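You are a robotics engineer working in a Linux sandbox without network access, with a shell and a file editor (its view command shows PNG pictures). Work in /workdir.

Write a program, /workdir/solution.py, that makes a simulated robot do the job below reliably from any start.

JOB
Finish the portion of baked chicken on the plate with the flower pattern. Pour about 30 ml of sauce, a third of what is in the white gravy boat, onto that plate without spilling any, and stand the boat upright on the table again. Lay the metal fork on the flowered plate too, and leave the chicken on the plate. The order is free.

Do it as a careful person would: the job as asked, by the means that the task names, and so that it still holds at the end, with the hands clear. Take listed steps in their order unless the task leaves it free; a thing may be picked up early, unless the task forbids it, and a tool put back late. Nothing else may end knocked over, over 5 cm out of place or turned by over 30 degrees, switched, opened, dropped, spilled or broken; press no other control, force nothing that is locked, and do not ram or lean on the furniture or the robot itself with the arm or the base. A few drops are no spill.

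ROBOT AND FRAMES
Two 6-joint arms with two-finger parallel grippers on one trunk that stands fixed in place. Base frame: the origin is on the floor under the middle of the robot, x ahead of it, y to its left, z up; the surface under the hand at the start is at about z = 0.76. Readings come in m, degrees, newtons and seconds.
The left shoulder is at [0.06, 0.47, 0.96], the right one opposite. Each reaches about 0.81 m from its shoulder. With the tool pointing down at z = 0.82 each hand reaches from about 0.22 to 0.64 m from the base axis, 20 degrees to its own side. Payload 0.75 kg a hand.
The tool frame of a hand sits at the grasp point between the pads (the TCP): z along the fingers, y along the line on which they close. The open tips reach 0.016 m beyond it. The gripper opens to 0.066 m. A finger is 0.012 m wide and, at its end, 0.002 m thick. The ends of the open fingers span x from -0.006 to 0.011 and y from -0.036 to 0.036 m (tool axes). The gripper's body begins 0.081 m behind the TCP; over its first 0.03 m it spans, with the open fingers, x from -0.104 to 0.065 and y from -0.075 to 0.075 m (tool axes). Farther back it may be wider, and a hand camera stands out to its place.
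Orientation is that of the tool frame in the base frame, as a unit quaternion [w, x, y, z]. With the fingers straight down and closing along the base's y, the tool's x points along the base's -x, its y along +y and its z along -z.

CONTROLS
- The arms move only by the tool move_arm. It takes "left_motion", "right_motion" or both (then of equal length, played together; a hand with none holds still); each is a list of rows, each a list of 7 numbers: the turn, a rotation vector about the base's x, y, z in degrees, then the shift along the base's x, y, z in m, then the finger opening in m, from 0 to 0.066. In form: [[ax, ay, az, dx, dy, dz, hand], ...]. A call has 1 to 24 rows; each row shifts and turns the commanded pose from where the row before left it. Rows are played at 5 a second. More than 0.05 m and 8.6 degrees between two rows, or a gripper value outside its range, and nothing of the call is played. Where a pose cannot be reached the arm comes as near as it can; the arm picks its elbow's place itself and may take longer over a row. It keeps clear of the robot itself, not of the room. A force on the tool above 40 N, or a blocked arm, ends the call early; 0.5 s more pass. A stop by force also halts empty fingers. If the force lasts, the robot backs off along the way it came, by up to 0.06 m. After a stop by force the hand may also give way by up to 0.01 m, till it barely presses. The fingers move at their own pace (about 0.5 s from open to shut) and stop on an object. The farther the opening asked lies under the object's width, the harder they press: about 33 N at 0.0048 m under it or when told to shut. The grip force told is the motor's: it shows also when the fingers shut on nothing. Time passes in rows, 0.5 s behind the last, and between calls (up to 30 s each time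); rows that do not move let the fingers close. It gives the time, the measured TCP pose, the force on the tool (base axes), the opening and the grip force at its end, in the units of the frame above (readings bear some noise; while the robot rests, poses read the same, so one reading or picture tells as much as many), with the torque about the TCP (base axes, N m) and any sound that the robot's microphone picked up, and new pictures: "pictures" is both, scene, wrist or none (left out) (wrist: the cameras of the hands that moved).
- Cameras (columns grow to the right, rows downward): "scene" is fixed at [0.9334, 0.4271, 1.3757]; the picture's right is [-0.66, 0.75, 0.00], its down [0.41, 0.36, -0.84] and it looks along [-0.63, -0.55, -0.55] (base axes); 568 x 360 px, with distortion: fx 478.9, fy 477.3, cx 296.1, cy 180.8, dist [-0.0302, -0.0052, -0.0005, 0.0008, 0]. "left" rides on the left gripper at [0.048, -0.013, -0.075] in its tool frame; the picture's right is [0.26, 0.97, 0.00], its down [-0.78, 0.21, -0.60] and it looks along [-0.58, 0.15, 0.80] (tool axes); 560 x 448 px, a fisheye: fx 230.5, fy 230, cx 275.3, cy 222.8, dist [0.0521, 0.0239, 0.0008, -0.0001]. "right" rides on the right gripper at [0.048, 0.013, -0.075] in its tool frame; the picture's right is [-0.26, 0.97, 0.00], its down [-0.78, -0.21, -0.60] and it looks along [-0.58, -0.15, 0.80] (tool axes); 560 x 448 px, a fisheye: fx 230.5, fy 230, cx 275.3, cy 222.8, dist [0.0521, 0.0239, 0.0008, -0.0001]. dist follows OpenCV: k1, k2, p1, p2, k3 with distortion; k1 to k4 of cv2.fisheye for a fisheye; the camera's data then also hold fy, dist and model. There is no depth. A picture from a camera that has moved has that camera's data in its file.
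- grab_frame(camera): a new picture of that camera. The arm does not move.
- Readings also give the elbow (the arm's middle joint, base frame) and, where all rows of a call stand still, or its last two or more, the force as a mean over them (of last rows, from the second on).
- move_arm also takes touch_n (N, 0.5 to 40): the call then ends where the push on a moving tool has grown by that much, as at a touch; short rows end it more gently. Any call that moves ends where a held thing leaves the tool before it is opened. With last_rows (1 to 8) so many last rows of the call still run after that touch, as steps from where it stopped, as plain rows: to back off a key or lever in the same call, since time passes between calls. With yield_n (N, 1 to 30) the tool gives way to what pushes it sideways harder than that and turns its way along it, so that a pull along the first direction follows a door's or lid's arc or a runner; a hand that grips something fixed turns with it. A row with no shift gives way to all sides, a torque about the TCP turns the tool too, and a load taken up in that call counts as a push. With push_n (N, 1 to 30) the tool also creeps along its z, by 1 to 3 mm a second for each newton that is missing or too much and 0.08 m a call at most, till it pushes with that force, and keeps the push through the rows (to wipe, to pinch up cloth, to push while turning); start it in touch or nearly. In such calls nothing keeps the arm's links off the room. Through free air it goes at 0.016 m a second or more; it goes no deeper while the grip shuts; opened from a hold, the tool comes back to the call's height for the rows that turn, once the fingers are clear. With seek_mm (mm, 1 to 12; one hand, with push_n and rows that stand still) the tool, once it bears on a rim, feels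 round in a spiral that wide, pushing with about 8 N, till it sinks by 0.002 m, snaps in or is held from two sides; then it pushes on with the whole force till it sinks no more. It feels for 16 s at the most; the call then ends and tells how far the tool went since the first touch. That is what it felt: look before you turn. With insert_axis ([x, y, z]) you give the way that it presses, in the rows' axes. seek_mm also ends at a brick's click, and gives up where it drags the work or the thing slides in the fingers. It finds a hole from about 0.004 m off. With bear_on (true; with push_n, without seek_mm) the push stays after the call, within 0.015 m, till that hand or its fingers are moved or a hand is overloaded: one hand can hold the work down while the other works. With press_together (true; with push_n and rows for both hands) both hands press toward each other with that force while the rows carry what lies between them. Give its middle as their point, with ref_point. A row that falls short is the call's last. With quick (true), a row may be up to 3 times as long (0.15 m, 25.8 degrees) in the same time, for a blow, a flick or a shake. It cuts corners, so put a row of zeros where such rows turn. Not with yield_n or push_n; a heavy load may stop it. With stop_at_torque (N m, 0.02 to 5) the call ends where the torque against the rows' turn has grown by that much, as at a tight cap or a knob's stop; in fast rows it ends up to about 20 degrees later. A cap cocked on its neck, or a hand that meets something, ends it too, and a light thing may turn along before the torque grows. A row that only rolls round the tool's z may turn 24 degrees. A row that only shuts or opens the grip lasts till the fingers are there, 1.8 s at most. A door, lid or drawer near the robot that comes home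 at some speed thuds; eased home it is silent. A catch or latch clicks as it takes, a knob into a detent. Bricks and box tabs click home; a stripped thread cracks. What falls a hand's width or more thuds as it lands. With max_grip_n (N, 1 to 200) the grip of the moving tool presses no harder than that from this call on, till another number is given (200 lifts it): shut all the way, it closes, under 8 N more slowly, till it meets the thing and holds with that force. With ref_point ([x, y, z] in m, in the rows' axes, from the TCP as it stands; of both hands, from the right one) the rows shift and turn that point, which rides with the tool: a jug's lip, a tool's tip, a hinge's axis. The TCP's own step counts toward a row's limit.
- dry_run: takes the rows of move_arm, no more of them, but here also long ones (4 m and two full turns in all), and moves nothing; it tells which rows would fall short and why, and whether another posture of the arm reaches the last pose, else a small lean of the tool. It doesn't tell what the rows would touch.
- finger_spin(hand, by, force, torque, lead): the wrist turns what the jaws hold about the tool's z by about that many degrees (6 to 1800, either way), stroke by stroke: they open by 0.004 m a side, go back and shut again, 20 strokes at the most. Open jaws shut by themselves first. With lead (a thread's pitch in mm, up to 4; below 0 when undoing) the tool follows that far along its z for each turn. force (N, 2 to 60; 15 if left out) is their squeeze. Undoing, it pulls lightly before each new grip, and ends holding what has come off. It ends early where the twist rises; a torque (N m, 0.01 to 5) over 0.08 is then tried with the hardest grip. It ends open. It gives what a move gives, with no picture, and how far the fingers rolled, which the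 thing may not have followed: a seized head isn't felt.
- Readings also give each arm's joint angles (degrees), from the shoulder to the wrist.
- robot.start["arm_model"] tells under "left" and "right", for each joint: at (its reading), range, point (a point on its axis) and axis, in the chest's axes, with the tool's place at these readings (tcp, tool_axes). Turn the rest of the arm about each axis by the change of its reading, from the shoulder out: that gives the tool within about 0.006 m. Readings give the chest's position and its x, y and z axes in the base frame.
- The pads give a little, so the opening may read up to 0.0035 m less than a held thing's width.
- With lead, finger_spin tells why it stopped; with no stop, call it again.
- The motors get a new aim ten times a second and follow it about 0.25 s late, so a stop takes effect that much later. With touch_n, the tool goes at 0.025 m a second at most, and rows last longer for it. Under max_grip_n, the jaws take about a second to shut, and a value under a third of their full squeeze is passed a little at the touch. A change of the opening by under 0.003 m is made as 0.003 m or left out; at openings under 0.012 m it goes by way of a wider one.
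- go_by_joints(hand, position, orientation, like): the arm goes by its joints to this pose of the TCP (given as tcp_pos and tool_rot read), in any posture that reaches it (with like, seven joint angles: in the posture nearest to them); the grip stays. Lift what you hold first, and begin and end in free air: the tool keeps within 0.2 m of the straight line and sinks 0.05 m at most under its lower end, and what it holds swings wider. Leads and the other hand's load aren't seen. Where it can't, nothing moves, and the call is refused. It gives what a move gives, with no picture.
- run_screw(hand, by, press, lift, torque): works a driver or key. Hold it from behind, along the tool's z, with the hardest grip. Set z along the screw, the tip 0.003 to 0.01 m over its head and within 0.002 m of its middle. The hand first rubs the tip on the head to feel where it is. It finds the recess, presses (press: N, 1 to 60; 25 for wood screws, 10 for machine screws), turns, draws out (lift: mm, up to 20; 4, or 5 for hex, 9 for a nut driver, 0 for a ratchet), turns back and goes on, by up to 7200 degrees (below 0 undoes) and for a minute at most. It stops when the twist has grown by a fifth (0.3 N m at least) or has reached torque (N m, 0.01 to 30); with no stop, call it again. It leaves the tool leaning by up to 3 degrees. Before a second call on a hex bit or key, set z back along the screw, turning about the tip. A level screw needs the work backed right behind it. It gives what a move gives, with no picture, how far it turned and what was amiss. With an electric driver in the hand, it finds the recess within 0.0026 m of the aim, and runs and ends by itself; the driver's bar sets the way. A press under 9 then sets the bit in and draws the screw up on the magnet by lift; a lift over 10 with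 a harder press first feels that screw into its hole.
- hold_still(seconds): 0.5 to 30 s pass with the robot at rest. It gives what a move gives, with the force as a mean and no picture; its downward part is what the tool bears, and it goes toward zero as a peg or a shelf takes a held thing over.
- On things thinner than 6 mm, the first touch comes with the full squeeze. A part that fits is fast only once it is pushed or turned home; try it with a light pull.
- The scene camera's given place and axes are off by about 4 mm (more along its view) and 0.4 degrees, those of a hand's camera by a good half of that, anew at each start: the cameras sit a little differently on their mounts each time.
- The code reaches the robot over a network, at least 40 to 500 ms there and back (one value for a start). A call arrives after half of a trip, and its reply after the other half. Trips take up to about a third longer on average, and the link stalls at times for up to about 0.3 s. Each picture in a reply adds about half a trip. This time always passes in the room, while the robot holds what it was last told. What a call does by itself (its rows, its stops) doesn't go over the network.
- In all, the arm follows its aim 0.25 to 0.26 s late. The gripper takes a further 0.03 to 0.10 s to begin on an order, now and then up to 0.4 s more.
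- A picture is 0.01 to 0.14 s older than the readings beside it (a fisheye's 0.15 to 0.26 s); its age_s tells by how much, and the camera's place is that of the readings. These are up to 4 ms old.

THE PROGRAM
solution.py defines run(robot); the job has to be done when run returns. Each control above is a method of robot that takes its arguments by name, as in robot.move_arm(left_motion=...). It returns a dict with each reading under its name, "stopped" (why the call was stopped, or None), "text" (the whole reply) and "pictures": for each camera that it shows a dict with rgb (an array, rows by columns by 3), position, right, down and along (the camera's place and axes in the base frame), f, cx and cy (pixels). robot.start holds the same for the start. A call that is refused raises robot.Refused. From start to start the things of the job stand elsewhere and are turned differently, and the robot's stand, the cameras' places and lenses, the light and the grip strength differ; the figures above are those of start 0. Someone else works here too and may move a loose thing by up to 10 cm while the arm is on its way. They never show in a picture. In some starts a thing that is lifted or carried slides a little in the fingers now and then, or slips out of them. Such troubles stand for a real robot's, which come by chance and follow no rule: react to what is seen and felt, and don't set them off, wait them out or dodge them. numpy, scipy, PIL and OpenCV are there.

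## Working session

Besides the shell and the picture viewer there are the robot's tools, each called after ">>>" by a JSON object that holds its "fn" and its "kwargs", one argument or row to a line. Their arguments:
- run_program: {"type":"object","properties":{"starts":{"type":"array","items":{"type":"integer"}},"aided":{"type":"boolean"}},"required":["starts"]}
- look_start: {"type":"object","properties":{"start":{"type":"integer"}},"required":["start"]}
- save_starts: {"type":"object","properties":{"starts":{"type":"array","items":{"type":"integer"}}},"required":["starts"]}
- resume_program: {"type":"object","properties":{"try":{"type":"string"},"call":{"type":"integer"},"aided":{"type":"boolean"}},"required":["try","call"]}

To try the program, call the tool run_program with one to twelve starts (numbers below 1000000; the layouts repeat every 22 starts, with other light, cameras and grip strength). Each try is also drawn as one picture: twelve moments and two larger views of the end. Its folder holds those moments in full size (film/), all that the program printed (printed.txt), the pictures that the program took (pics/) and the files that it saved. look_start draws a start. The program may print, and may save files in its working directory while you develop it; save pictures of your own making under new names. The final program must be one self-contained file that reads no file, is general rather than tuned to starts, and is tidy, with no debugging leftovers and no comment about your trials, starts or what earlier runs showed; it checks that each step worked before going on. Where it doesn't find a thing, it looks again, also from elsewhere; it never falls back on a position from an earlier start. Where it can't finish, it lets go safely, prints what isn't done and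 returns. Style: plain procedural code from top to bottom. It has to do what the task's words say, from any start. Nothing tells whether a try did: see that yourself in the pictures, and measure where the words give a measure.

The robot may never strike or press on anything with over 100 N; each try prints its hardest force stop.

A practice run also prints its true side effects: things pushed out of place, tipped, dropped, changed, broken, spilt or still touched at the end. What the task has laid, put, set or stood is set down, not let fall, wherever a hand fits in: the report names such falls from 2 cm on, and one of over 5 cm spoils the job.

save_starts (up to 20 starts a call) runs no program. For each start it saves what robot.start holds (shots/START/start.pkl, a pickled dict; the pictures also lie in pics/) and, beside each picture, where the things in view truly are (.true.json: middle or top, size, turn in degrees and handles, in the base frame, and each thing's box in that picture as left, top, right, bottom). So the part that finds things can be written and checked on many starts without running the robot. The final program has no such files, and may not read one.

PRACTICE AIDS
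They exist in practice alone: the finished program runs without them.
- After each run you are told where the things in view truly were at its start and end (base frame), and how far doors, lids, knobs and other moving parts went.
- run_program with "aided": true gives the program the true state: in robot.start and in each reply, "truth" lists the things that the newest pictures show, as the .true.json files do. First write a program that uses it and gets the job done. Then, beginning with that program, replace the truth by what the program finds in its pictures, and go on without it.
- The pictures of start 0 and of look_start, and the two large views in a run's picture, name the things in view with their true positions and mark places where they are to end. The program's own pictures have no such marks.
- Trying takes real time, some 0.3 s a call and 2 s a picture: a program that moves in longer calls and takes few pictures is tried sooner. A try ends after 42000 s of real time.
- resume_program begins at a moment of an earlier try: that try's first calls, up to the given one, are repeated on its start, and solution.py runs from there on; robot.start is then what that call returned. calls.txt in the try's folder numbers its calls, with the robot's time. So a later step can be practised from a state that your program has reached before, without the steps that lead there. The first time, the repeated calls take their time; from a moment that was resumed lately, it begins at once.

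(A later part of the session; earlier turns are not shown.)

```bash
cd /workdir; cat src/32_fit.py src/40_plate.py src/42_cal.py src/45_survey.py
```

```text
def take_view(robot, arm=None):
    """A new view from the scene camera or, set right by its calibration, from an arm's camera."""
    name = arm.hand if arm else "scene"
    view = make_view(robot.grab_frame(camera=name)["pictures"][name])
    if arm:
        view.joints, view.tool = read_joints(arm, arm.reply), read_pose(arm)
        view.pose = camera_pose(arm, view, arm.offsets, arm.mount)
    return view


def camera_pose(arm, view, offsets, mount):
    return correction(arm, view.joints, offsets) @ view.tool @ nudge(mount) @ arm.camera


def edge_profiles(view, image, pixels, normals, steps):
    """How steeply an image falls along the normal at each pixel, at each step from it."""
    sideways = np.linspace(-2, 2, 5)[:, None] * normals[:, None, None, ::-1] * [-1, 1]
    spots = pixels[:, None, None] + steps[:, None, None] * normals[:, None, None] + sideways
    fall = -np.gradient(gaussian_filter1d(sample(image, spots).mean(2), 1, axis=1, mode="nearest"), axis=1)
    return np.maximum(fall, 0) * (sample(view.clear, spots).min(2) > 0.99)


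def nearest_edges(profiles, steps, expected, reach):
    """Where on each profile the best edge near the expected place lies, and whether there is one."""
    before, here, after = profiles[:, :-2], profiles[:, 1:-1], profiles[:, 2:]
    off = (steps[1:-1] - expected[:, None]) / reach
    merit = np.sqrt(here) * (here >= np.maximum(before, after)) * np.exp(-off ** 2) * (np.abs(off) < 1)
    best = np.arange(len(profiles)), merit.argmax(1)
    shift = steps[1:-1][best[1]] + ((after - before) / (4 * (2 * here - before - after) + 1e-9))[best]
    return shift, (merit[best] > 0) & (here[best] > FAINT_EDGE)


def agreed_step(profiles, steps, slopes, prior):
    """Of many model changes that each fit a few edges, the one that lays most of the outline on edges."""
    merit = profiles / (profiles + 3 * FAINT_EDGE)
    peaks = np.pad(merit[:, 1:-1] * (merit[:, 1:-1] > np.maximum(merit[:, :-2], merit[:, 2:])), ((0, 0), (1, 1)))
    odds = peaks ** 3 / (np.sum(peaks ** 2, 1, keepdims=True) + 0.01) + 1e-12
    drawn = np.random.default_rng(0).choice(odds.size, (3000, len(prior) + 1), p=odds.ravel() / odds.sum())
    points, places = np.unravel_index(drawn, odds.shape)
    across = slopes[points].transpose(0, 2, 1)
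    trials = np.linalg.solve(across @ slopes[points] + np.diag(prior), across @ steps[places][..., None])[..., 0]
    cells = np.broadcast_arrays(np.arange(len(slopes)), (trials @ slopes.T - steps[0]) * 2)
    return trials[np.argmax(map_coordinates(merit, cells, order=1).sum(1) - 0.3 * trials ** 2 @ prior)]


def fit_outline(view, image, outline, spread_of, reach):
    """Find the change of a model, each number within about `spread_of`, that lays its outline on edges.

    outline(change) gives a function from changes to points in the base frame, and directions there in which
    the image falls. Edges are sought within `reach` pixels. Returns the change, the points that found an edge,
    and their share of those in sight.
    """
    change, prior = np.zeros(len(spread_of)), 1 / np.square(spread_of)
    for attempt, near in enumerate((2.5, 2.5, 2, 1.5)):
        points_at, tangents = outline(change)
        points = points_at(change)
        pixels = project(view, points)
        normals = unit(project(view, points + 1e-4 * tangents) - pixels + 1e-12)[:, ::-1] * [-1, 1]
        slopes = np.transpose([np.sum((project(view, points_at(change + step)) - pixels) * normals, 1) / 1e-5
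                               for step in 1e-5 * np.eye(len(change))])
        steps = np.arange(-reach, reach + 0.1, 0.5) if attempt == 0 else np.arange(-4, 4.1, 0.5)
        profiles = edge_profiles(view, image, pixels, normals, steps)
        step = agreed_step(profiles, steps, slopes, prior) if attempt == 0 else np.zeros(len(change))
        shift, found = nearest_edges(profiles, steps, slopes @ step, near)
        for _ in range(4):
            weights = found / (1 + (2 * (shift - slopes @ step) / near) ** 2) ** 2
            step = np.linalg.solve(slopes.T @ (slopes * weights[:, None]) + np.diag(prior),
                                   slopes.T @ (weights * shift) - prior * change)
        change = change + step
    matched = found & (np.abs(shift - slopes @ step) < 1.2)
    in_sight = np.sum(sample(view.clear, pixels) > 0.99)
    return change, points_at(change)[matched], matched.sum() / max(in_sight, 0.3 * len(points))


# ---------------------------------------------------------------- the plate

PLATE_RADIUS, PLATE_HEIGHT = 0.134, 0.0215
AROUND = toward(np.linspace(-np.pi, np.pi, 120, endpoint=False))


def search_plate(view, middle, reach):
    """Middle of a plate-sized circle with a pale, patterned border, and how well it matches."""
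    top = top_view(view, TABLE + PLATE_HEIGHT, middle, reach + PLATE_RADIUS, 0.0025)
    edges = edge_field(top)
    rim = np.max([match_outline(top, edges, AROUND * PLATE_RADIUS * size, AROUND)
                  for size in (0.94, 0.97, 1.0, 1.03, 1.06)], axis=0)
    ground = cv2.morphologyEx(top.light, cv2.MORPH_CLOSE, np.ones((5, 5), np.uint8))
    pale = (ground > np.percentile(top.light[top.clear], 50)) & (top.warmth < np.median(top.warmth[top.clear]))
    marks = np.minimum((ground - top.light) / 0.08, 1) * pale * top.clear
    border = np.concatenate([AROUND * radius for radius in np.linspace(0.098, 0.122, 8)])
    even = np.full(len(border), 1 / len(border))
    score = rim * np.minimum(spread(top, marks, border, even) / 0.2, 1) * spread(top, pale * 1.0, border, even)
    cell = best_cell(score)
    return top.points[cell], score[cell]


def find_chicken(view, plate):
    """The points of the plate's top that the chicken covers, measured from the plate's middle."""
    top = top_view(view, plate[2] + 0.005, plate, PLATE_RADIUS, 0.004)
    on_plate = np.linalg.norm(top.points - plate, axis=2) < PLATE_RADIUS - 0.008
    warm = on_plate & (top.warmth > np.percentile(top.warmth[on_plate], 30) + 0.45)
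    warm = cv2.morphologyEx(warm.astype(np.uint8), cv2.MORPH_CLOSE, np.ones((5, 5), np.uint8))
    warm = cv2.morphologyEx(warm, cv2.MORPH_OPEN, np.ones((3, 3), np.uint8))
    return (top.points - plate)[warm > 0, :2]


def find_mill(views):
    """The pepper mill, the one tall thing on the table, as a list of posts that is empty if it is not seen."""
    shaft = (AROUND[::15] * 0.022 + np.linspace(0.005, 0.165, 8)[:, None, None] * UP).reshape(-1, 3)
    browns = []
    for view in views:
        red, green, blue = np.moveaxis(cv2.GaussianBlur(view.rgb, (0, 0), 1) + 4, 2, 0)
        brown = np.clip((red / green - 1.15) / 0.2, 0, 1) * (blue < green) * (blue > 0.35 * green)
        browns.append((brown - 0.4) * view.clear)
    spot = np.r_[WORK_MIDDLE, TABLE]
    for reach, step in ((0.5, 0.012), (0.015, 0.003)):
        ticks = np.arange(-reach, reach + step / 2, step)
        spots = spot + np.stack(np.meshgrid(ticks, ticks, [0]), -1).reshape(-1, 3)
        score = np.sum([sample(brown, project(view, spots[:, None] + shaft)).mean(1)
                        for view, brown in zip(views, browns)], axis=0)
        spot = spots[np.argmax(score)]
    print("   mill", round(score.max(), 2), spot.round(3))  # DEV
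    return [[spot[0], spot[1], 0.026, 0.18]] if score.max() > 0.25 else []


def chicken_distance(dish, points):
    return dish.chicken.query(np.asarray(points)[..., :2] - dish.middle[:2])[0]


def find_plate(view, middle, reach, loose=False):
    """The plate's middle and points of its rim, or None. A loose fit allows for a camera that is not calibrated."""
    guess, score = search_plate(view, middle, reach)
    rim, tangents = AROUND * PLATE_RADIUS, np.cross(UP, AROUND)
    spread_of = [4 * DEG, 4 * DEG, 1e-5, 0.02, 0.02, 0.02] if loose else [0.4 * DEG, 0.4 * DEG, 1e-5, 0.01, 0.01, 0.003]
    change, points, share = fit_outline(view, view.white, lambda _: (lambda c: guess + place(nudge(c), rim), tangents),
                                        spread_of, 14 if loose else 6)
    print("   plate", round(score, 2), round(share, 2), len(points), (guess + change[3:]).round(4))  # DEV
    if score < 0.2 or share < 0.55:
        return None
    return guess + change[3:], points


def find_mount(arm, view):
    """How a hand's camera sits off its given place, from the outline of the open fingers; or None."""
    corners = np.array([[-14.5, 35.6, -35], [0.7, 31.8, 12.1], [10.2, 32, 12.6], [16.6, 44.2, -18]]) / 1000
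    shares = np.r_[np.linspace(0, 0.93, 14), np.linspace(1.25, 1.75, 4), np.linspace(2.1, 2.99, 12)]
    sides = np.diff(corners, axis=0)[shares.astype(int)]
    points = corners[shares.astype(int)] + sides * (shares % 1)[:, None]
    points, tangents = np.r_[points, points * [1, -1, 1]], np.r_[-sides, sides * [1, -1, 1]]
    own = SimpleNamespace(lens=view.lens, pose=arm.camera, clear=np.ones_like(view.clear))
    change, _, share = fit_outline(own, -np.log(view.rgb.max(2) + 15), lambda _: (lambda c: place(nudge(c), points), tangents),
                                   [0.003] * 3 + [0.002] * 3, 14)
    return -change if share > 0.75 else None


def plate_views(arm, plate):
    """Poses from which an arm sees the plate from several sides, with the wrist turned differently."""
    poses = []
    for side, highest, roll in ((0, 75, 90), (40, 60, 180), (-40, 60, 180), (0, 55, -90)):
        for elevation in np.radians(np.arange(highest, 24, -4)):
            azimuth = bearing(arm.shoulder - plate) + side * DEG
            near = aimed_pose(plate, azimuth, elevation, 0.2, roll * DEG)
            pose = shifted(near, -near[:3, 2] * (raised(near) - near)[2, 3] / np.sin(elevation))
            if joint_room(arm, solve_joints(arm, pose, arm.home)) > 22 * DEG:
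                poses.append(pose)
                break
    return poses


def calibrate(arm, plate):
    """Find the offsets of an arm's joints and of its camera's mount from views of the plate's rim."""
    sights = []
    for pose in plate_views(arm, plate):
        travel(arm, pose)
        view = take_view(arm.robot, arm)
        seen = find_plate(view, plate, 0.08, loose=True)
        if seen:
            sights.append((view, unit(place(np.linalg.inv(view.pose), seen[1]))))
    solve_calibration(arm, plate, sights)


def solve_calibration(arm, plate, sights):
    mounts = [mount for mount in (find_mount(arm, view) for view, _ in sights) if mount is not None]
    if len(sights) < 3 or not mounts:
        return
    spread_of = np.r_[np.radians([1.5, 1, 1, 3, 3, 3]), [0.003] * 3, [0.0004] * 3, 0.009, 0.009, 0.001,
                      np.tile([0.002] * 3 + [0.0007] * 3, len(sights))]

    def misfit(scaled):
        offsets, mount, shift, wobbles = np.split(scaled * spread_of, [6, 12, 15])
        parts = [scaled]
        for (view, rays), wobble in zip(sights, wobbles.reshape(-1, 6)):
            camera = camera_pose(arm, view, offsets, first_mount + mount + wobble)
            eye, rays = camera[:3, 3] - plate - shift, rays @ camera[:3, :3].T
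            parts.append((np.linalg.norm(eye - rays * eye[2] / rays[:, 2:], axis=1) - PLATE_RADIUS) / 0.0016)
        return np.concatenate(parts)

    plate, first_mount = np.r_[plate[:2], TABLE + PLATE_HEIGHT], np.median(mounts, axis=0)
    fit = least_squares(misfit, np.zeros(len(spread_of)))
    offsets, mount, shift, _ = np.split(fit.x * spread_of, [6, 12, 15])
    print("   cal", arm.hand, len(sights), "cost", round(2 * fit.cost, 1), (offsets / DEG).round(1), ((first_mount + mount)[3:] * 1000).round(1), (plate + shift).round(4))  # DEV
    if 2 * fit.cost < 150:
        arm.offsets, arm.mount, arm.calibrated = offsets, first_mount + mount, True
        restart_goal(arm)


def look_at(arm, spot, distance=0.33):
    """Take a view of a spot on the table from above, with the fingers out of the way."""
    spot, options = np.r_[spot[:2], TABLE], []
    for side in np.radians([0, -30, 30, -60, 60]):
        for elevation, roll in ((90, 180), (80, 180), (70, 180), (55, 0), (40, 0), (25, 0)):
            pose = aimed_pose(spot, bearing(arm.shoulder - spot) + side, elevation * DEG, 0, roll * DEG)
            camera = pose @ arm.camera
            sight = unit(camera[:3, 2] + 0.3 * pose[:3, 2])
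            pose = raised(shifted(pose, spot - distance * sight / -sight[2] - camera[:3, 3]))
            options.append((side ** 2 + 8 * (1 + sight[2]) + 0.5 * (roll == 0), pose))
    pose, _ = cheapest(options, lambda pose: strain(arm, [pose], OPEN, []))
    if pose is None:
        raise Trouble(f"the {arm.hand} arm cannot look there")
    travel(arm, pose)
    return take_view(arm.robot, arm)


def seek(arms, views, search, name):
    """The result of a search in the first view that shows the thing, with more views from elsewhere if need be."""
    for view in views:
        found = search(view, WORK_MIDDLE, 0.35)
        if found is not None:
            return found
    for arm in arms:
        for ahead, aside in ((-0.15, 0.1), (0.05, 0.05), (-0.1, 0.3), (0.1, 0.3)):
            spot = WORK_MIDDLE + [ahead, aside * np.sign(arm.shoulder[1])]
            found = search(look_at(arm, spot, 0.38), spot, 0.2)
            if found is not None:
                park(arm)
                return found
        park(arm)
    raise Trouble(f"the {name} is not to be seen")


def find_dish(view, middle, reach):
    """The plate's middle and the chicken on it, or None."""
    seen = find_plate(view, middle, reach)
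    if seen is None:
        return None
    chicken = np.r_[find_chicken(view, seen[0]), [[1, 1]]]
    return SimpleNamespace(middle=seen[0], chicken=KDTree(chicken))


def survey(arms):
    """Look over the table with both hands parked: the views, the plate and the posts to keep clear of."""
    for arm in arms:
        park(arm)
    views = [take_view(arm.robot, arm) for arm in arms] + [take_view(arms[0].robot)]
    return views, seek(arms, views, find_dish, "flowered plate"), find_mill(views)


def calibrate_arms(arms):
    plate = survey(arms)[1].middle
    for arm in arms:
        if not arm.calibrated:
            calibrate(arm, plate)
            park(arm)
    if not all(arm.calibrated for arm in arms):
        raise Trouble("the views of the plate do not agree")


def watch_plate(arms, arm, dish):
    """Where the idle hand's camera and the scene camera see the plate, by their names."""
    idle = arms[1 - arms.index(arm)]
    seen = {name: find_plate(take_view(arm.robot, source), dish.middle, 0.12)
            for name, source in ((idle.hand, idle), ("scene", None))}
    return {name: found[0] for name, found in seen.items() if found}


def confirm_plate(arms, arm, dish, before):
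    now = watch_plate(arms, arm, dish)
    shifts = [np.linalg.norm((now[name] - before[name])[:2]) for name in now if name in before]
    print("   plate shifts", np.round(shifts, 4))  # DEV
    if min(shifts, default=1) > 0.012:
        raise Trouble("the plate is no longer where it was")
```

```bash
cd /workdir; cat src/50_boat.py src/52_sauce.py src/60_pour.py
```

```text
# ---------------------------------------------------------------- the gravy boat
# Its frame: origin on the table under its middle, x toward the spout, z up.

def boat_wall(angle, size, spout, z):
    """Points of the boat's oval at a share of the rim's size and of the spout's length."""
    x = 0.013 + 0.0679 * size * np.cos(angle) + 0.0135 * spout * np.exp(-(angle / 0.35) ** 2)
    return np.stack(np.broadcast_arrays(x, 0.0443 * size * np.sin(angle), z), -1)


def boat_shell(profile, count):
    """A grid of points, by height and angle, of the wall whose profile lists size, spout and height."""
    size, spout, z = np.transpose([np.interp(np.linspace(0, len(profile) - 1, count), range(len(profile)), column)
                                   for column in np.transpose(profile)]).T[:, :, None]
    return boat_wall(np.linspace(-np.pi, np.pi, count, endpoint=False), size, spout, z)


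BOAT_HEIGHT = 0.0734
ANGLES = np.linspace(-np.pi, np.pi, 90, endpoint=False)
BOAT_RIM = boat_wall(ANGLES, 1, 1, BOAT_HEIGHT)
BOAT_LIP = boat_wall(0.0, 1.02, 1, BOAT_HEIGHT)
BOAT_HANDLE = CubicSpline(range(8), np.transpose([[-56.9, -69.3, -86, -96.7, -96.1, -85.9, -69.3, -51.8], [0] * 8,
                                                  [57.2, 65.6, 64.1, 54.8, 44.9, 35.8, 29.8, 23.7]]) / 1000)
BOAT_OUTSIDE = boat_shell([[0.55, 0, 0], [0.7, 0, 0.008], [0.82, 0, 0.016], [0.945, 0, 0.026], [1.06, 0, 0.038],
                           [1.07, 0, 0.05], [1.055, 0.47, 0.06], [1.04, 1, 0.074]], 24).reshape(-1, 3)


def boat_outline(eye):
    """Points and tangents of the rim's and the handle's edges, as seen from a point in the boat's frame."""
    points, tangents = [], []
    handle = BOAT_HANDLE(np.linspace(0.9, 3.6, 14))
    for middle, half in ((BOAT_RIM, np.array([0.0026, 0.0017, 0.002])), (handle, np.array([0.005, 0.0069, 0.005]))):
        sight = unit(eye - middle)
        for along in (unit(np.gradient(middle, axis=0)), -unit(np.gradient(middle, axis=0))):
            outward = unit(np.cross(along, sight))
            shown = (outward[:, 2] > -0.35) & (np.abs(np.sum(along * sight, 1)) < 0.85)
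            points.append((middle + half * unit(half * outward))[shown])
            tangents.append(along[shown])
    return np.concatenate(points), np.concatenate(tangents)


def fit_boat(view, boat, spread_of, reach, pivot=(0, 0, 0.06)):
    """The boat's pose as it fits a view best near a given pose, and the share of its outline that was found."""
    def moved(change):
        return boat @ make_pose(pivot) @ nudge(change) @ make_pose(np.negative(pivot))

    def outline(change):
        points, tangents = boat_outline(place(np.linalg.inv(moved(change)), view.pose[:3, 3]))
        return lambda other: place(moved(other), points), tangents @ moved(change)[:3, :3].T

    change, _, share = fit_outline(view, view.white, outline, spread_of, reach)
    return moved(change), share


def search_boat(view, middle, reach):
    """The pose of a standing boat: a rim of its shape, with a handle, that has sauce inside and not on it."""
    top = top_view(view, TABLE + BOAT_HEIGHT, middle, reach + 0.1, 0.0025)
    edges, sauce = edge_field(top), 1.0 * (sample(view.sauce, top.pixels) > 0.7)
    points, tangents = boat_outline(UP)
    hollow = boat_wall(ANGLES[::3], np.linspace(0.2, 0.9, 6)[:, None], 1, 0).reshape(-1, 3)
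    found = []
    for heading in np.radians(np.arange(0, 360, 6)):
        axes = turn(UP * heading).T
        score = match_outline(top, edges, points @ axes, np.cross(tangents, UP) @ axes)
        score *= np.minimum(spread(top, sauce, hollow @ axes, 1 / len(hollow)) / 0.1, 1)
        score *= np.maximum(1 - 3 * spread(top, sauce, BOAT_RIM @ axes, 1 / len(BOAT_RIM)), 0)
        found.append((score.max(), heading, top.points[best_cell(score)]))
    score, heading, xy = max(found, key=lambda f: f[0])
    other = max((f for f in found if np.cos(f[1] - heading) < -0.9), key=lambda f: f[0])
    fits = [fit_boat(view, level_pose(xy, TABLE, heading), [0.01, 0.01, 0.08, 0.006, 0.006, 0.003], 8)
            for _, heading, xy in ((score, heading, xy), other)]
    boat, share = max(fits, key=lambda f: f[1])
    print("   boat", round(score, 2), round(other[0], 2), [round(f[1], 2) for f in fits], boat[:3, 3].round(4), round(bearing(boat[:, 0]) / DEG, 1))  # DEV
    return boat if score > 0.12 and share > 0.5 else None


BOAT_INSIDE = boat_shell([[0, 0, 0.0078], [0.53, 0, 0.0078], [0.655, 0, 0.0117], [0.748, 0, 0.0196], [0.855, 0, 0.0276],
                          [0.955, 0, 0.0376], [0.965, 0, 0.0496], [0.92, 0.2, 0.0616], [0.96, 1, BOAT_HEIGHT]], 240)
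BOAT_PATCHES = np.cross(np.gradient(BOAT_INSIDE, axis=1), np.gradient(BOAT_INSIDE, axis=0))


def volume_under(boat, level):
    """Millilitres that the boat holds up to a height in the base frame."""
    depth = np.maximum(level - place(boat, BOAT_INSIDE[::3, ::3])[..., 2], 0)
    return -9e6 * np.sum(depth * (BOAT_PATCHES[::3, ::3] @ boat[2, :3]))


def see_sauce(view, boat):
    """Millilitres of sauce in the boat, from the height up to which its inside looks yellow."""
    points = BOAT_INSIDE[:-1] + np.diff(BOAT_INSIDE, axis=0) * (np.arange(240) * 0.618 % 1)[:, None]
    sight = place(np.linalg.inv(boat), view.pose[:3, 3]) - points
    opening = points + sight * (BOAT_HEIGHT - points[..., 2:]) / sight[..., 2:]
    seen = np.hypot((opening[..., 0] - 0.013) / 0.0679, opening[..., 1] / 0.0443) < 0.9
    points = place(boat, points[seen])
    pixels, order = project(view, points), np.argsort(points[:, 2])
    yellow = np.clip((sample(view.sauce, pixels) - 0.56) / 0.15, -1, 1) * sample(view.clear, pixels)
    yellow *= np.linalg.norm(BOAT_PATCHES[:-1][seen], axis=1)
    return volume_under(boat, points[order[np.argmax(np.cumsum(yellow[order]))], 2])


def outflow(boat, volume):
    """Millilitres a second in which the thick sauce runs over the lip."""
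    above_lip = volume - volume_under(boat, place(boat, BOAT_LIP)[2])
    return (max(above_lip - 10.5, 0) / 23.5) ** 2.2


def tilt_for(volume, flow):
    return brentq(lambda tilt: outflow(make_pose(axes=turn([0, tilt, 0])), volume) - flow, 0, 90 * DEG)


# ---------------------------------------------------------------- holding the boat
# The fingers pinch the handle's upper bar, and their tips prop the wall below it.

POUR_GRIP = aimed_pose([-0.0615, 0, 0.0365], np.pi, 45 * DEG, 0.016)
PINCH = np.array([-0.083, 0, 0.058])
BOAT_GAP = 0.03
WAY_IN = np.array([[-0.014, 0, 0.09], [-0.014, 0, 0.014], [-0.006, 0, 0.003]])


def finger_gap(arm):
    return arm.reply[arm.hand + "_finger_gap"]


def standing(boat):
    return level_pose(boat[:2, 3], boat[2, 3], bearing(boat[:, 0]))


def tilt_of(boat):
    return -np.arcsin(boat[2, 0])


def hover_at_boat(arm, boat, pose):
    """Take the open hand to a pose in the boat's frame and look. Returns the view and where the boat stands."""
    move(arm, boat @ pose, BOAT_GAP, speed=0.08)
    settle(arm, 0.003)
    view = take_view(arm.robot, arm)
    seen, share = fit_boat(view, boat, [0.01, 0.01, 0.05, 0.005, 0.005, 0.003], 12)
    print("   near", round(share, 2), ((seen - boat)[:3, 3] * 1000).round(1), (turn_between(boat, seen) / DEG).round(1))  # DEV
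    if share < 0.6 or np.linalg.norm((seen - boat) @ pose[:, 3]) > 0.012:
        raise Trouble("the boat is no longer where it was")
    return view, standing(seen)


def gauge_boat(arm, boat):
    """Measure the sauce in the standing boat, always from the same place. Returns it and the boat's pose."""
    view, boat = hover_at_boat(arm, boat, shifted(POUR_GRIP, WAY_IN[0]))
    return see_sauce(view, boat), boat


def grip_boat(arm, boat, height):
    """Come in from behind the handle, looking again on the way, and grip it. Returns where the boat stands."""
    grip = shifted(POUR_GRIP, UP * height)
    for offset in WAY_IN[1:]:
        boat = hover_at_boat(arm, boat, shifted(grip, offset))[1]
    move(arm, boat @ grip, speed=0.03)
    settle(arm, 0.0012, 5)
    print("   at", ((np.linalg.inv(boat) @ hand_pose(arm) - grip)[:3, 3] * 1000).round(1), (turn_between(boat @ grip, hand_pose(arm)) / DEG).round(1))  # DEV
    play(arm, [], gap=0.0, rest=3)
    arm.load = np.linalg.inv(hand_pose(arm)) @ boat
    return standing(see_held_boat(arm))


def see_held_boat(arm, droops=(0,), least=0.0):
    """The held boat's pose. How it sits in the fingers is noted anew if that has changed by more than `least`."""
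    view, hand = take_view(arm.robot, arm), hand_pose(arm)
    expected, fits = hand @ arm.load, []
    for droop in np.radians(droops):
        guess = expected @ make_pose(PINCH, turn([0, droop, 0])) @ make_pose(-PINCH)
        fits.append(fit_boat(view, guess, [0.02, 0.05, 0.02, 0.0015, 0.0015, 0.0015], 12, PINCH))
        if fits[-1][1] > 0.82:
            break
    boat, share = max(fits, key=lambda fit: fit[1])
    e = np.linalg.inv(POUR_GRIP @ np.linalg.inv(hand) @ boat)  # DEV
    print("   held t", arm.reply["t"], round(share, 2), "slip", (turn_between(e, np.eye(4)) / DEG).round(1), ((e @ POUR_GRIP - POUR_GRIP)[:3, 3] * 1000).round(1), "stance", (stance_of(boat) / [1, 1, DEG, DEG]).round(3), "low", round(place(boat, BOAT_OUTSIDE)[:, 2].min() - TABLE, 4), "gap", finger_gap(arm), "true", arm.robot.truth.get("gravy boat", {}).get("tilt"))  # DEV
    if share < 0.45:
        raise Trouble("the boat is not to be seen in the fingers")
    if np.linalg.norm(place(boat, BOAT_LIP) - place(expected, BOAT_LIP)) > least:
        arm.load = np.linalg.inv(hand) @ boat
    return hand @ arm.load


def lift_boat(arm):
    """Lift in small steps, since the boat may first swing down in the fingers till it catches."""
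    for _ in range(5):
        move(arm, shifted(arm.goal, UP * 0.02), speed=0.04)
        settle(arm, 0.004, 2)
        boat = see_held_boat(arm, (0, 8))
        if tilt_of(boat) > 25 * DEG:
            break
        if place(boat, BOAT_OUTSIDE)[:, 2].min() > TABLE + 0.012:
            return True
    return False


def stand_boat(arm, rest, grip, lead):
    """Lower the boat where it stood, the hand going back to where it gripped, and let go once it stands."""
    hand = rest @ grip
    hand = shifted(hand, np.r_[(rest - hand @ arm.load)[:2] @ np.r_[PINCH, 1], 0])
    touching = TABLE - place(hand @ arm.load, BOAT_OUTSIDE)[:, 2].min()
    move(arm, shifted(hand, UP * (touching + 0.015)), speed=0.05, spin=12 * DEG)
    settle(arm, 0.004, 2)
    arm.lead, sunk = lead, 0.0
    for _ in range(4):
        move(arm, shifted(hand, -UP * sunk), speed=0.02)
        boat = see_held_boat(arm, (0, -8, -16, -24))
        hanging = place(boat, PINCH)[2] - place(rest, PINCH)[2]
        if hanging < 0.003:
            break
        sunk += min(hanging + 0.001, 0.008)
    play(arm, [], gap=BOAT_GAP, rest=2)
    move(arm, shifted(arm.goal, rest[:3, :3] @ WAY_IN[1] + UP * sunk), speed=0.06)
    arm.load = None
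    return standing(boat)


# ---------------------------------------------------------------- pouring
# A stance of the carried boat is the x and y of its lip, its heading and its tilt.

CARRY_TILT = 12 * DEG


def stance_of(boat):
    return np.r_[place(boat, BOAT_LIP)[:2], bearing(boat[:, 0]), tilt_of(boat)]


def tilted(stance, tilt):
    return np.r_[stance[:3], tilt]


def boat_at(dish, stance):
    """The boat's pose in a stance, as low as keeps it clear of the plate and the chicken."""
    axes = turn(UP * stance[2]) @ turn([0, stance[3], 0])
    pose = make_pose([stance[0], stance[1], 0] - axes @ BOAT_LIP, axes)
    points = place(pose, BOAT_OUTSIDE)
    floor = TABLE + np.clip(0.066 - 2 * chicken_distance(dish, points), PLATE_HEIGHT + 0.009, 0.06)
    return shifted(pose, UP * np.max(floor - points[:, 2]))


def boat_way(dish, start, end, shares):
    change = end - start
    change[2] = wrap(change[2])
    return [boat_at(dish, start + share * change) for share in shares]


def plan_pour(arm, boat, grip, dish, posts):
    """The stance in which an arm can best bring the boat over the free part of the plate, and its cost."""
    droop = np.arccos(-grip[2, 2]) - np.arccos(-POUR_GRIP[2, 2])
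    rest, options = tilted(stance_of(boat), max(CARRY_TILT, droop + 2 * DEG)), []
    for spot in dish.middle[:2] + np.concatenate([AROUND[::6, :2] * radius for radius in (0.02, 0.035, 0.05, 0.065)]):
        free, radius = chicken_distance(dish, spot), np.linalg.norm(spot - dish.middle[:2])
        if free > 0.022:
            cost = (max(0, 0.04 - free) / 0.01) ** 2 + (radius / 0.035) ** 2
            for swing in np.radians(np.arange(-120, 121, 8)):
                stance = np.r_[spot, rest[2] + swing, rest[3]]
                askew = wrap(stance[2] - bearing(spot - boat[:2, 3]))
                options.append((cost + (askew / (30 * DEG)) ** 2, stance))

    def effort(stance):
        pouring = [boat_at(dish, tilted(stance, tilt * DEG)) for tilt in (34, 42, 50)]
        poses = boat_way(dish, rest, stance, np.linspace(0, 1, 5)) + pouring
        fall = place(pouring[1], BOAT_LIP)[2] - TABLE
        return strain(arm, [pose @ grip for pose in poses], 0.01, posts) + (fall / 0.04) ** 2

    reaching = strain(arm, [raised(boat @ POUR_GRIP), boat @ POUR_GRIP], BOAT_GAP, posts)
    if reaching == np.inf:
        return None, np.inf
    stance, cost = cheapest([option for option in options if option[0] < 12], effort)
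    return stance, cost + reaching


def swing_boat(arm, dish, end):
    """Carry the boat to a stance, gently enough not to slop."""
    start = stance_of(arm.goal @ arm.load)
    seconds = max(np.linalg.norm((end - start)[:2]) / 0.06, np.max(np.abs(wrap(end - start))[2:] / np.radians([20, 10])))
    first = boat_at(dish, start) @ np.linalg.inv(arm.load)
    if not np.allclose(first, arm.goal, atol=0.006):
        move(arm, first, speed=0.04, spin=10 * DEG)
    postures = [arm.joints]
    for boat in boat_way(dish, start, end, eased(int(5 * seconds) + 1)):
        postures.append(solve_joints(arm, boat @ np.linalg.inv(arm.load), postures[-1]))
        if joint_room(arm, postures[-1]) < 0:
            raise Trouble(f"the {arm.hand} arm cannot reach where the boat has to go")
    follow(arm, postures[1:])


def let_sauce_run(arm, dish, stance, volume, target):
    """Tilt on as the sauce runs, reckoning from the boat's measured tilt how much has gone, till `target` is left."""
    tilt, clock = tilt_for(volume, 0.01) - 3 * DEG, None
    for _ in range(60):
        swing_boat(arm, dish, tilted(stance, tilt))
        settle(arm, 0.003, 1)
        boat = see_held_boat(arm, least=0.005)
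        seconds, clock = 0 if clock is None else arm.reply["t"] - clock, arm.reply["t"]
        for _ in range(10):
            volume -= outflow(boat, volume) * seconds / 10
        print("   left", round(volume, 1), "tilt", round(tilt_of(boat) / DEG, 1), "flow", round(outflow(boat, volume), 2))  # DEV
        if volume - target < 1.5 * outflow(boat, volume):
            return
        flow = np.clip((volume - target) / 6, 0.7, 1.5)
        tilt = min(tilt_for(volume - flow, flow), tilt + 2 * DEG)


def pour_once(arms, arm, boat, dish, posts, volume, target, height):
    """Grip the boat, pour, and stand it back. Returns where it stands and the finger gap, if the grip was bad."""
    plate_before = watch_plate(arms, arm, dish)
    rest = grip_boat(arm, boat, height)
    grip, lead, gap, stance = np.linalg.inv(arm.load), arm.lead, finger_gap(arm), None
    try:
        if 0.005 < gap < 0.011 and lift_boat(arm):
            stance, cost = plan_pour(arm, rest, np.linalg.inv(arm.load), dish, posts)
            print("   plan", stance is not None and np.r_[(stance[:2] - dish.middle[:2]) * 1000, stance[2:] / DEG].round(), round(cost, 1))  # DEV
        if stance is not None:
            swing_boat(arm, dish, tilted(stance_of(rest), stance[3]))
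            settle(arm, 0.004, 1)
            see_held_boat(arm, (0, 8, 16))
            swing_boat(arm, dish, stance)
            settle(arm, 0.003, 2)
            see_held_boat(arm, (0, 8, 16), least=0.005)
            confirm_plate(arms, arm, dish, plate_before)
            let_sauce_run(arm, dish, stance, volume, target)
    finally:
        if stance is not None and finger_gap(arm) > 0.003:
            swing_boat(arm, dish, tilted(stance_of(arm.goal @ arm.load), stance[3]))
            arm.robot.hold_still(seconds=3)
            settle(arm, 0.003, 1)
            see_held_boat(arm, (0, 8, 16), least=0.005)
            swing_boat(arm, dish, tilted(stance_of(rest), stance[3]))
            see_held_boat(arm, (0, 8, 16))
        if finger_gap(arm) > 0.003:
            rest = stand_boat(arm, rest, grip, lead)
    return rest, gap if stance is None else None
```

```bash
cd /workdir; cat exp8.py rec.py dev.py mk.sh sub.py mont.py; cat t27.py
```

```text
def run(robot):
    arms = [make_arm(robot, h) for h in HANDS]
    robot.tag = 'cal'
    calibrate_arms(arms)
    robot.tag = 'survey'
    views, dish, posts = survey(arms)
    boat = seek(arms, views, search_boat, 'boat')
    robot.tag = 'fork'
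    for arm in arms:
        try: look_at(arm, robot.truth['dinner fork']['centre'])
        except Trouble as e: print(e)
        park(arm)
    robot.tag = 'boat'
    arm = arms[0]
    if plan_pour(arm, boat, POUR_GRIP, dish, posts)[0] is None: return
    view = look_at(arm, (boat[:3, 3] + dish.middle) / 2)
    boat, dish = search_boat(view, boat[:3, 3], 0.15), find_dish(view, dish.middle, 0.12)
    travel(arm, raised(boat @ shifted(POUR_GRIP, WAY_IN[0])), BOAT_GAP)
    volume, boat = gauge_boat(arm, boat)
    robot.tag = 'held'
    boat, gap = pour_once(arms, arm, boat, dish, posts, volume, volume - 30, 0)
    robot.tag = 'after'
    after, boat = gauge_boat(arm, boat)
    print('VOL', volume, after, volume - after, gap); _print('VOL', round(volume, 1), round(volume - after, 1), gap)
    look_at(arm, dish.middle, 0.3)
    park(arm)

import pickle, builtins
_print = builtins.print
class _Out:
    t = ''
    def write(s, x): s.t += x
    def close(s): open('out.txt', 'w').write(s.t)
_out = _Out()
def print(*a, **k):
    _print(*a, **k, file=_out)
    if a and isinstance(a[0], str) and a[0][:1] not in ' ' and SHOW: _print(*a, **k)
SHOW = False
np.set_printoptions(precision=4, suppress=True, linewidth=170)
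class Rec:
    """records every call"""
    def __init__(s, robot):
        s.r = robot; s.start = robot.start; s.Refused = robot.Refused; s.log = [("start", {}, robot.start)]; s.truth = {}; s.extra = {}; s.note(robot.start)
    def note(s, r):
        for t in r.get("truth") or []:
            if t["name"] != "baked chicken thigh": s.truth[t["name"]] = t
    def __getattr__(s, name):
        def call(**kw):
            r = getattr(s.r, name)(**kw); s.log.append((name, kw, r)); s.note(r); return r
        return call
    def save(s): pickle.dump((s.log, s.extra), open("log.pkl", "wb"))
_take_view = take_view
def take_view(robot, arm=None):
    v = _take_view(robot, arm); v.n = len(robot.log) - 1
    robot.extra[v.n] = dict(pose=v.pose, hand=arm.hand if arm else "scene", tool=hand_pose(arm) if arm else None, tag=getattr(robot, "tag", None) if "tag" in robot.__dict__ else None,
                            offsets=arm.offsets if arm else None, mount=arm.mount if arm else None, truth=dict(robot.truth))
    return v
_run = run
def run(robot):
    robot = Rec(robot)
    try: _run(robot)
    except Exception:
        import traceback; print(traceback.format_exc()); _print('CRASH', traceback.format_exc()[-300:])
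    finally: robot.save(); _out.close()
import pickle,json,glob,numpy as np,cv2,time
from mont import mont
def load(parts='*'):
    g={}
    exec(compile(''.join(open(f).read() for f in sorted(glob.glob('/workdir/src/%s.py'%parts))),'sol','exec'),g)
    return g
def shot(s):
    st=pickle.load(open(f'/workdir/shots/{s}/start.pkl','rb'));T={}
    for c in ['scene','left','right']:
        for t in json.load(open(f'/workdir/shots/{s}/pics/000_{c}.true.json'))['things']: T.setdefault(t['name'],t)
    return st,T
def gray(a,lo=None,hi=None):
    lo=a.min() if lo is None else lo;hi=a.max() if hi is None else hi
    return cv2.cvtColor((np.clip((a-lo)/(hi-lo+1e-9),0,1)*255).astype(np.uint8),cv2.COLOR_GRAY2BGR)
from types import SimpleNamespace
np.set_printoptions(precision=4, suppress=True, linewidth=170)
def replay(g,run):
    """arms and views of a recorded run"""
    log,ex=pickle.load(open(glob.glob(f'/workdir/runs/{run}/log.pkl')[0],'rb'))
    robot=SimpleNamespace(start=log[0][2]);arms={h:g['make_arm'](robot,h) for h in('left','right')};V=[]
    for n,e in ex.items():
        h=e['hand'];v=g['make_view'](log[n][2]['pictures'][h]);v.n=n;v.hand=h;v.tag=e['tag'];v.truth=e['truth'];v.e=e
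        if h!='scene':
            a=arms[h];k=n
            while h+'_tcp_pos' not in log[k][2]:k-=1
            a.reply=log[k][2];v.reply=a.reply
            v.joints,v.tool=g['read_joints'](a,a.reply),g['read_pose'](a);v.on_tool=np.linalg.inv(v.tool)@v.pose
            v.raw=v.pose;v.pose=e['pose']
        V.append(v)
    return log,arms,V
def bgr(v): return cv2.cvtColor(np.clip(v.rgb,0,255).astype(np.uint8),cv2.COLOR_RGB2BGR)
def dots(g,im,v,P,c=(0,0,255),k=1,r=1):
    if len(P):
        for u in g['project'](v,P): cv2.circle(im,tuple(int(round(((x+.5)*k-.5)*8)) for x in u),int(r*8),c,-1,cv2.LINE_AA,3)
    return im
def big(v,k): return cv2.resize(bgr(v),None,fx=k,fy=k,interpolation=cv2.INTER_CUBIC)
#!/bin/bash
# mk.sh expN.py : experiment build whose prints go to out.txt only
(cat src/*.py "$@" rec.py) > solution.py; python3 -c "import solution"
def sub(f,*pairs):
    s=open(f).read()
    for a,b in zip(pairs[::2],pairs[1::2]):
        assert a in s,(f,a); s=s.replace(a,b)
    open(f,'w').write(s)
import sys,cv2,numpy as np
def mont(files,cols,out,scale=1.0,labels=None):
    ims=[]
    for i,f in enumerate(files):
        im=cv2.imread(f) if isinstance(f,str) else f.copy()
        if scale!=1: im=cv2.resize(im,None,fx=scale,fy=scale,interpolation=cv2.INTER_AREA if scale<1 else cv2.INTER_CUBIC)
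        lab=labels[i] if labels else (f if isinstance(f,str) else str(i))
        cv2.putText(im,str(lab)[-40:],(3,14),0,0.45,(0,255,255),1)
        ims.append(im)
    h=max(i.shape[0] for i in ims);w=max(i.shape[1] for i in ims)
    rows=(len(ims)+cols-1)//cols
    M=np.zeros((rows*h,cols*w,3),np.uint8)
    for k,im in enumerate(ims):
        r,c=divmod(k,cols);M[r*h:r*h+im.shape[0],c*w:c*w+im.shape[1]]=im
    cv2.imwrite(out,M)
if __name__=='__main__':
    mont(sys.argv[4:],int(sys.argv[2]),sys.argv[1],float(sys.argv[3]))
from dev import *
g=load();globals().update(g)
ims=[]
log,arms,V=replay(g,'012_start0');W=[v for v in V if v.tag=='held' and v.hand=='left'][-5:-3]
for v in W:
    fits=[fit_boat(v,v.e['tool']@np.linalg.inv(POUR_GRIP)@make_pose(PINCH,turn([0,d*DEG,0]))@make_pose(-PINCH),[.03,.05,.03,.002,.002,.002],12,PINCH) for d in(12,16,20,24,28)]
    print([(round(tilt_of(b)/DEG,1),round(s,2)) for b,s in fits],v.truth['gravy boat']['tilt'])
    b=max(fits,key=lambda f:f[1])[0];im=big(v,2);dots(g,im,v,place(b,boat_outline(place(np.linalg.inv(b),v.pose[:3,3]))[0]),k=2,r=.8);ims.append(im[:600,200:900])
for s in(2,5):
    log,arms,V=replay(g,f'012_start{s}');v=V[-1];ims.append(big(v,2)[100:700,200:900])
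mont(ims,2,'v/a.png',1)
```

```bash
cd /workdir; python3 t27.py; cat runs/012_start0/out.txt | cut -c1-220; ls runs/012_start0 runs/012_start0/film
```

```text
[(np.float64(14.5), np.float64(0.42)), (np.float64(18.3), np.float64(0.38)), (np.float64(16.3), np.float64(0.28)), (np.float64(21.7), np.float64(0.23)), (np.float64(28.5), np.float64(0.33))] 20
[(np.float64(15.5), np.float64(0.58)), (np.float64(14.7), np.float64(0.3)), (np.float64(14.1), np.float64(0.33)), (np.float64(27.8), np.float64(0.43)), (np.float64(28.0), np.float64(0.43))] 19
   plate 0.6 0.81 97 [0.5436 0.0147 0.7701]
   mill 0.8 [ 0.417 -0.245  0.76 ]
   plate 0.45 0.9 94 [ 0.5486 -0.0051  0.7887]
   plate 0.55 0.88 105 [ 0.5446 -0.0136  0.792 ]
   plate 0.52 0.91 109 [0.5454 0.0026 0.7777]
   plate 0.59 0.92 111 [ 0.544  -0.0024  0.7881]
   cal left 4 cost 9.8 [-1.7 -0.1 -0.   1.9  1.6 -1.3] [-0.5  1.4  3. ] [0.5436 0.0074 0.7813]
   plate 0.62 0.98 105 [0.5328 0.0006 0.7742]
   plate 0.5 0.92 97 [0.5357 0.0076 0.7866]
   plate 0.64 0.92 111 [ 0.5331 -0.0111  0.7635]
   plate 0.68 0.88 105 [ 0.5365 -0.0032  0.7706]
   cal right 4 cost 15.9 [ 1.5  0.2 -0.3 -2.7 -0.8 -0.5] [-0.4 -0.1 -3.4] [0.5388 0.0034 0.7804]
   plate 0.6 0.83 100 [0.5462 0.0066 0.7822]
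   mill 0.93 [ 0.42  -0.242  0.76 ]
   boat 0.82 0.62 [np.float64(0.98), np.float64(0.83)] [0.3447 0.1126 0.7606] -88.9
   boat 0.64 0.45 [np.float64(0.93), np.float64(0.54)] [0.3424 0.1162 0.7631] -89.0
   plate 0.45 0.93 102 [0.5452 0.0075 0.7819]
   near 0.94 [ 0.1 -0.6 -1.2] [-0.4 -0.1  0.5]
   plate 0.32 0.85 72 [0.5361 0.0043 0.779 ]
   plate 0.76 1.0 120 [ 0.5406 -0.0092  0.7774]
   near 0.85 [0.6 1.2 0.5] [-0.1 -0.4 -0.3]
   near 0.86 [ 0.3  0.7 -0. ] [ 0.1 -0.9 -0.9]
   at [-0.3  0.3 -0.3] [ 0.3 -0.3 -0.3]
   held t 114.9 0.9 slip [ 0.5 -0.2  0.2] [-2.4  0.1 -0.7] stance [  0.344   0.019 -89.677  -0.175] low 0.0025 gap 0.008 true 0
   held t 117.8 0.96 slip [ 1.7  0.2 -0.9] [-2.3 -1.3 -0.6] stance [  0.341   0.019 -90.769   0.471] low 0.0203 gap 0.0082 true 1
   plan [-28.  21. -66.  12.] 5.4
   held t 122.8 0.82 slip [ 3.9 12.3  0. ] [-1.7 -1.3  1.9] stance [  0.346   0.026 -88.932  24.26 ] low 0.0075 gap 0.0098 true 24
   held t 131.2 0.42 slip [ 3.7 10.2 -0.3] [-3.6 -1.  -0.4] stance [  0.52    0.028 -65.61    9.895] low 0.0364 gap 0.0086 true 20
   held t 137.5 0.47 slip [ 3.9 10.7 -0.4] [-3.9 -0.9 -0.7] stance [  0.517   0.028 -65.888  10.883] low 0.0317 gap 0.0086 true 19
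   held t 141.8 0.92 slip [ 2.9 14.2  2.6] [-4.8 -0.5 -1.1] stance [  0.351   0.022 -86.888  16.939] low 0.005 gap 0.0084 true 17
   held t 148.8 0.95 slip [1.6 3.9 1.3] [-6.  -0.2 -2.6] stance [  0.349   0.016 -88.882   3.267] low 0.0032 gap 0.008 true 4
   held t 150.5 0.9 slip [ 1.5  2.  -0.3] [-5.4 -1.7 -2.6] stance [  0.348   0.017 -90.023   0.993] low 0.0026 gap 0.008 true 1
Traceback (most recent call last):
  File "solution.py", line 1084, in run
    try: _run(robot)
         ~~~~^^^^^^^
  File "solution.py", line 1044, in run
    boat, gap = pour_once(arms, arm, boat, dish, posts, volume, volume - 30, 0)
                ~~~~~~~~~^^^^^^^^^^^^^^^^^^^^^^^^^^^^^^^^^^^^^^^^^^^^^^^^^^^^^^
  File "solution.py", line 1008, in pour_once
    see_held_boat(arm, (0, 8, 16), least=0.005)
    ~~~~~~~~~~~~~^^^^^^^^^^^^^^^^^^^^^^^^^^^^^^
  File "solution.py", line 866, in see_held_boat
    raise Trouble("the boat is not to be seen in the fingers")
<run_path>.Trouble: the boat is not to be seen in the fingers

runs/012_start0:
calls.txt
film
film.png
log.pkl
out.txt
pics
printed.txt
solution.py

runs/012_start0/film:
00_0s.png
01_10s.png
02_23s.png
03_36s.png
04_50s.png
05_62s.png
06_82s.png
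07_95s.png
08_106s.png
09_121s.png
10_145s.png
11_154s.png
```

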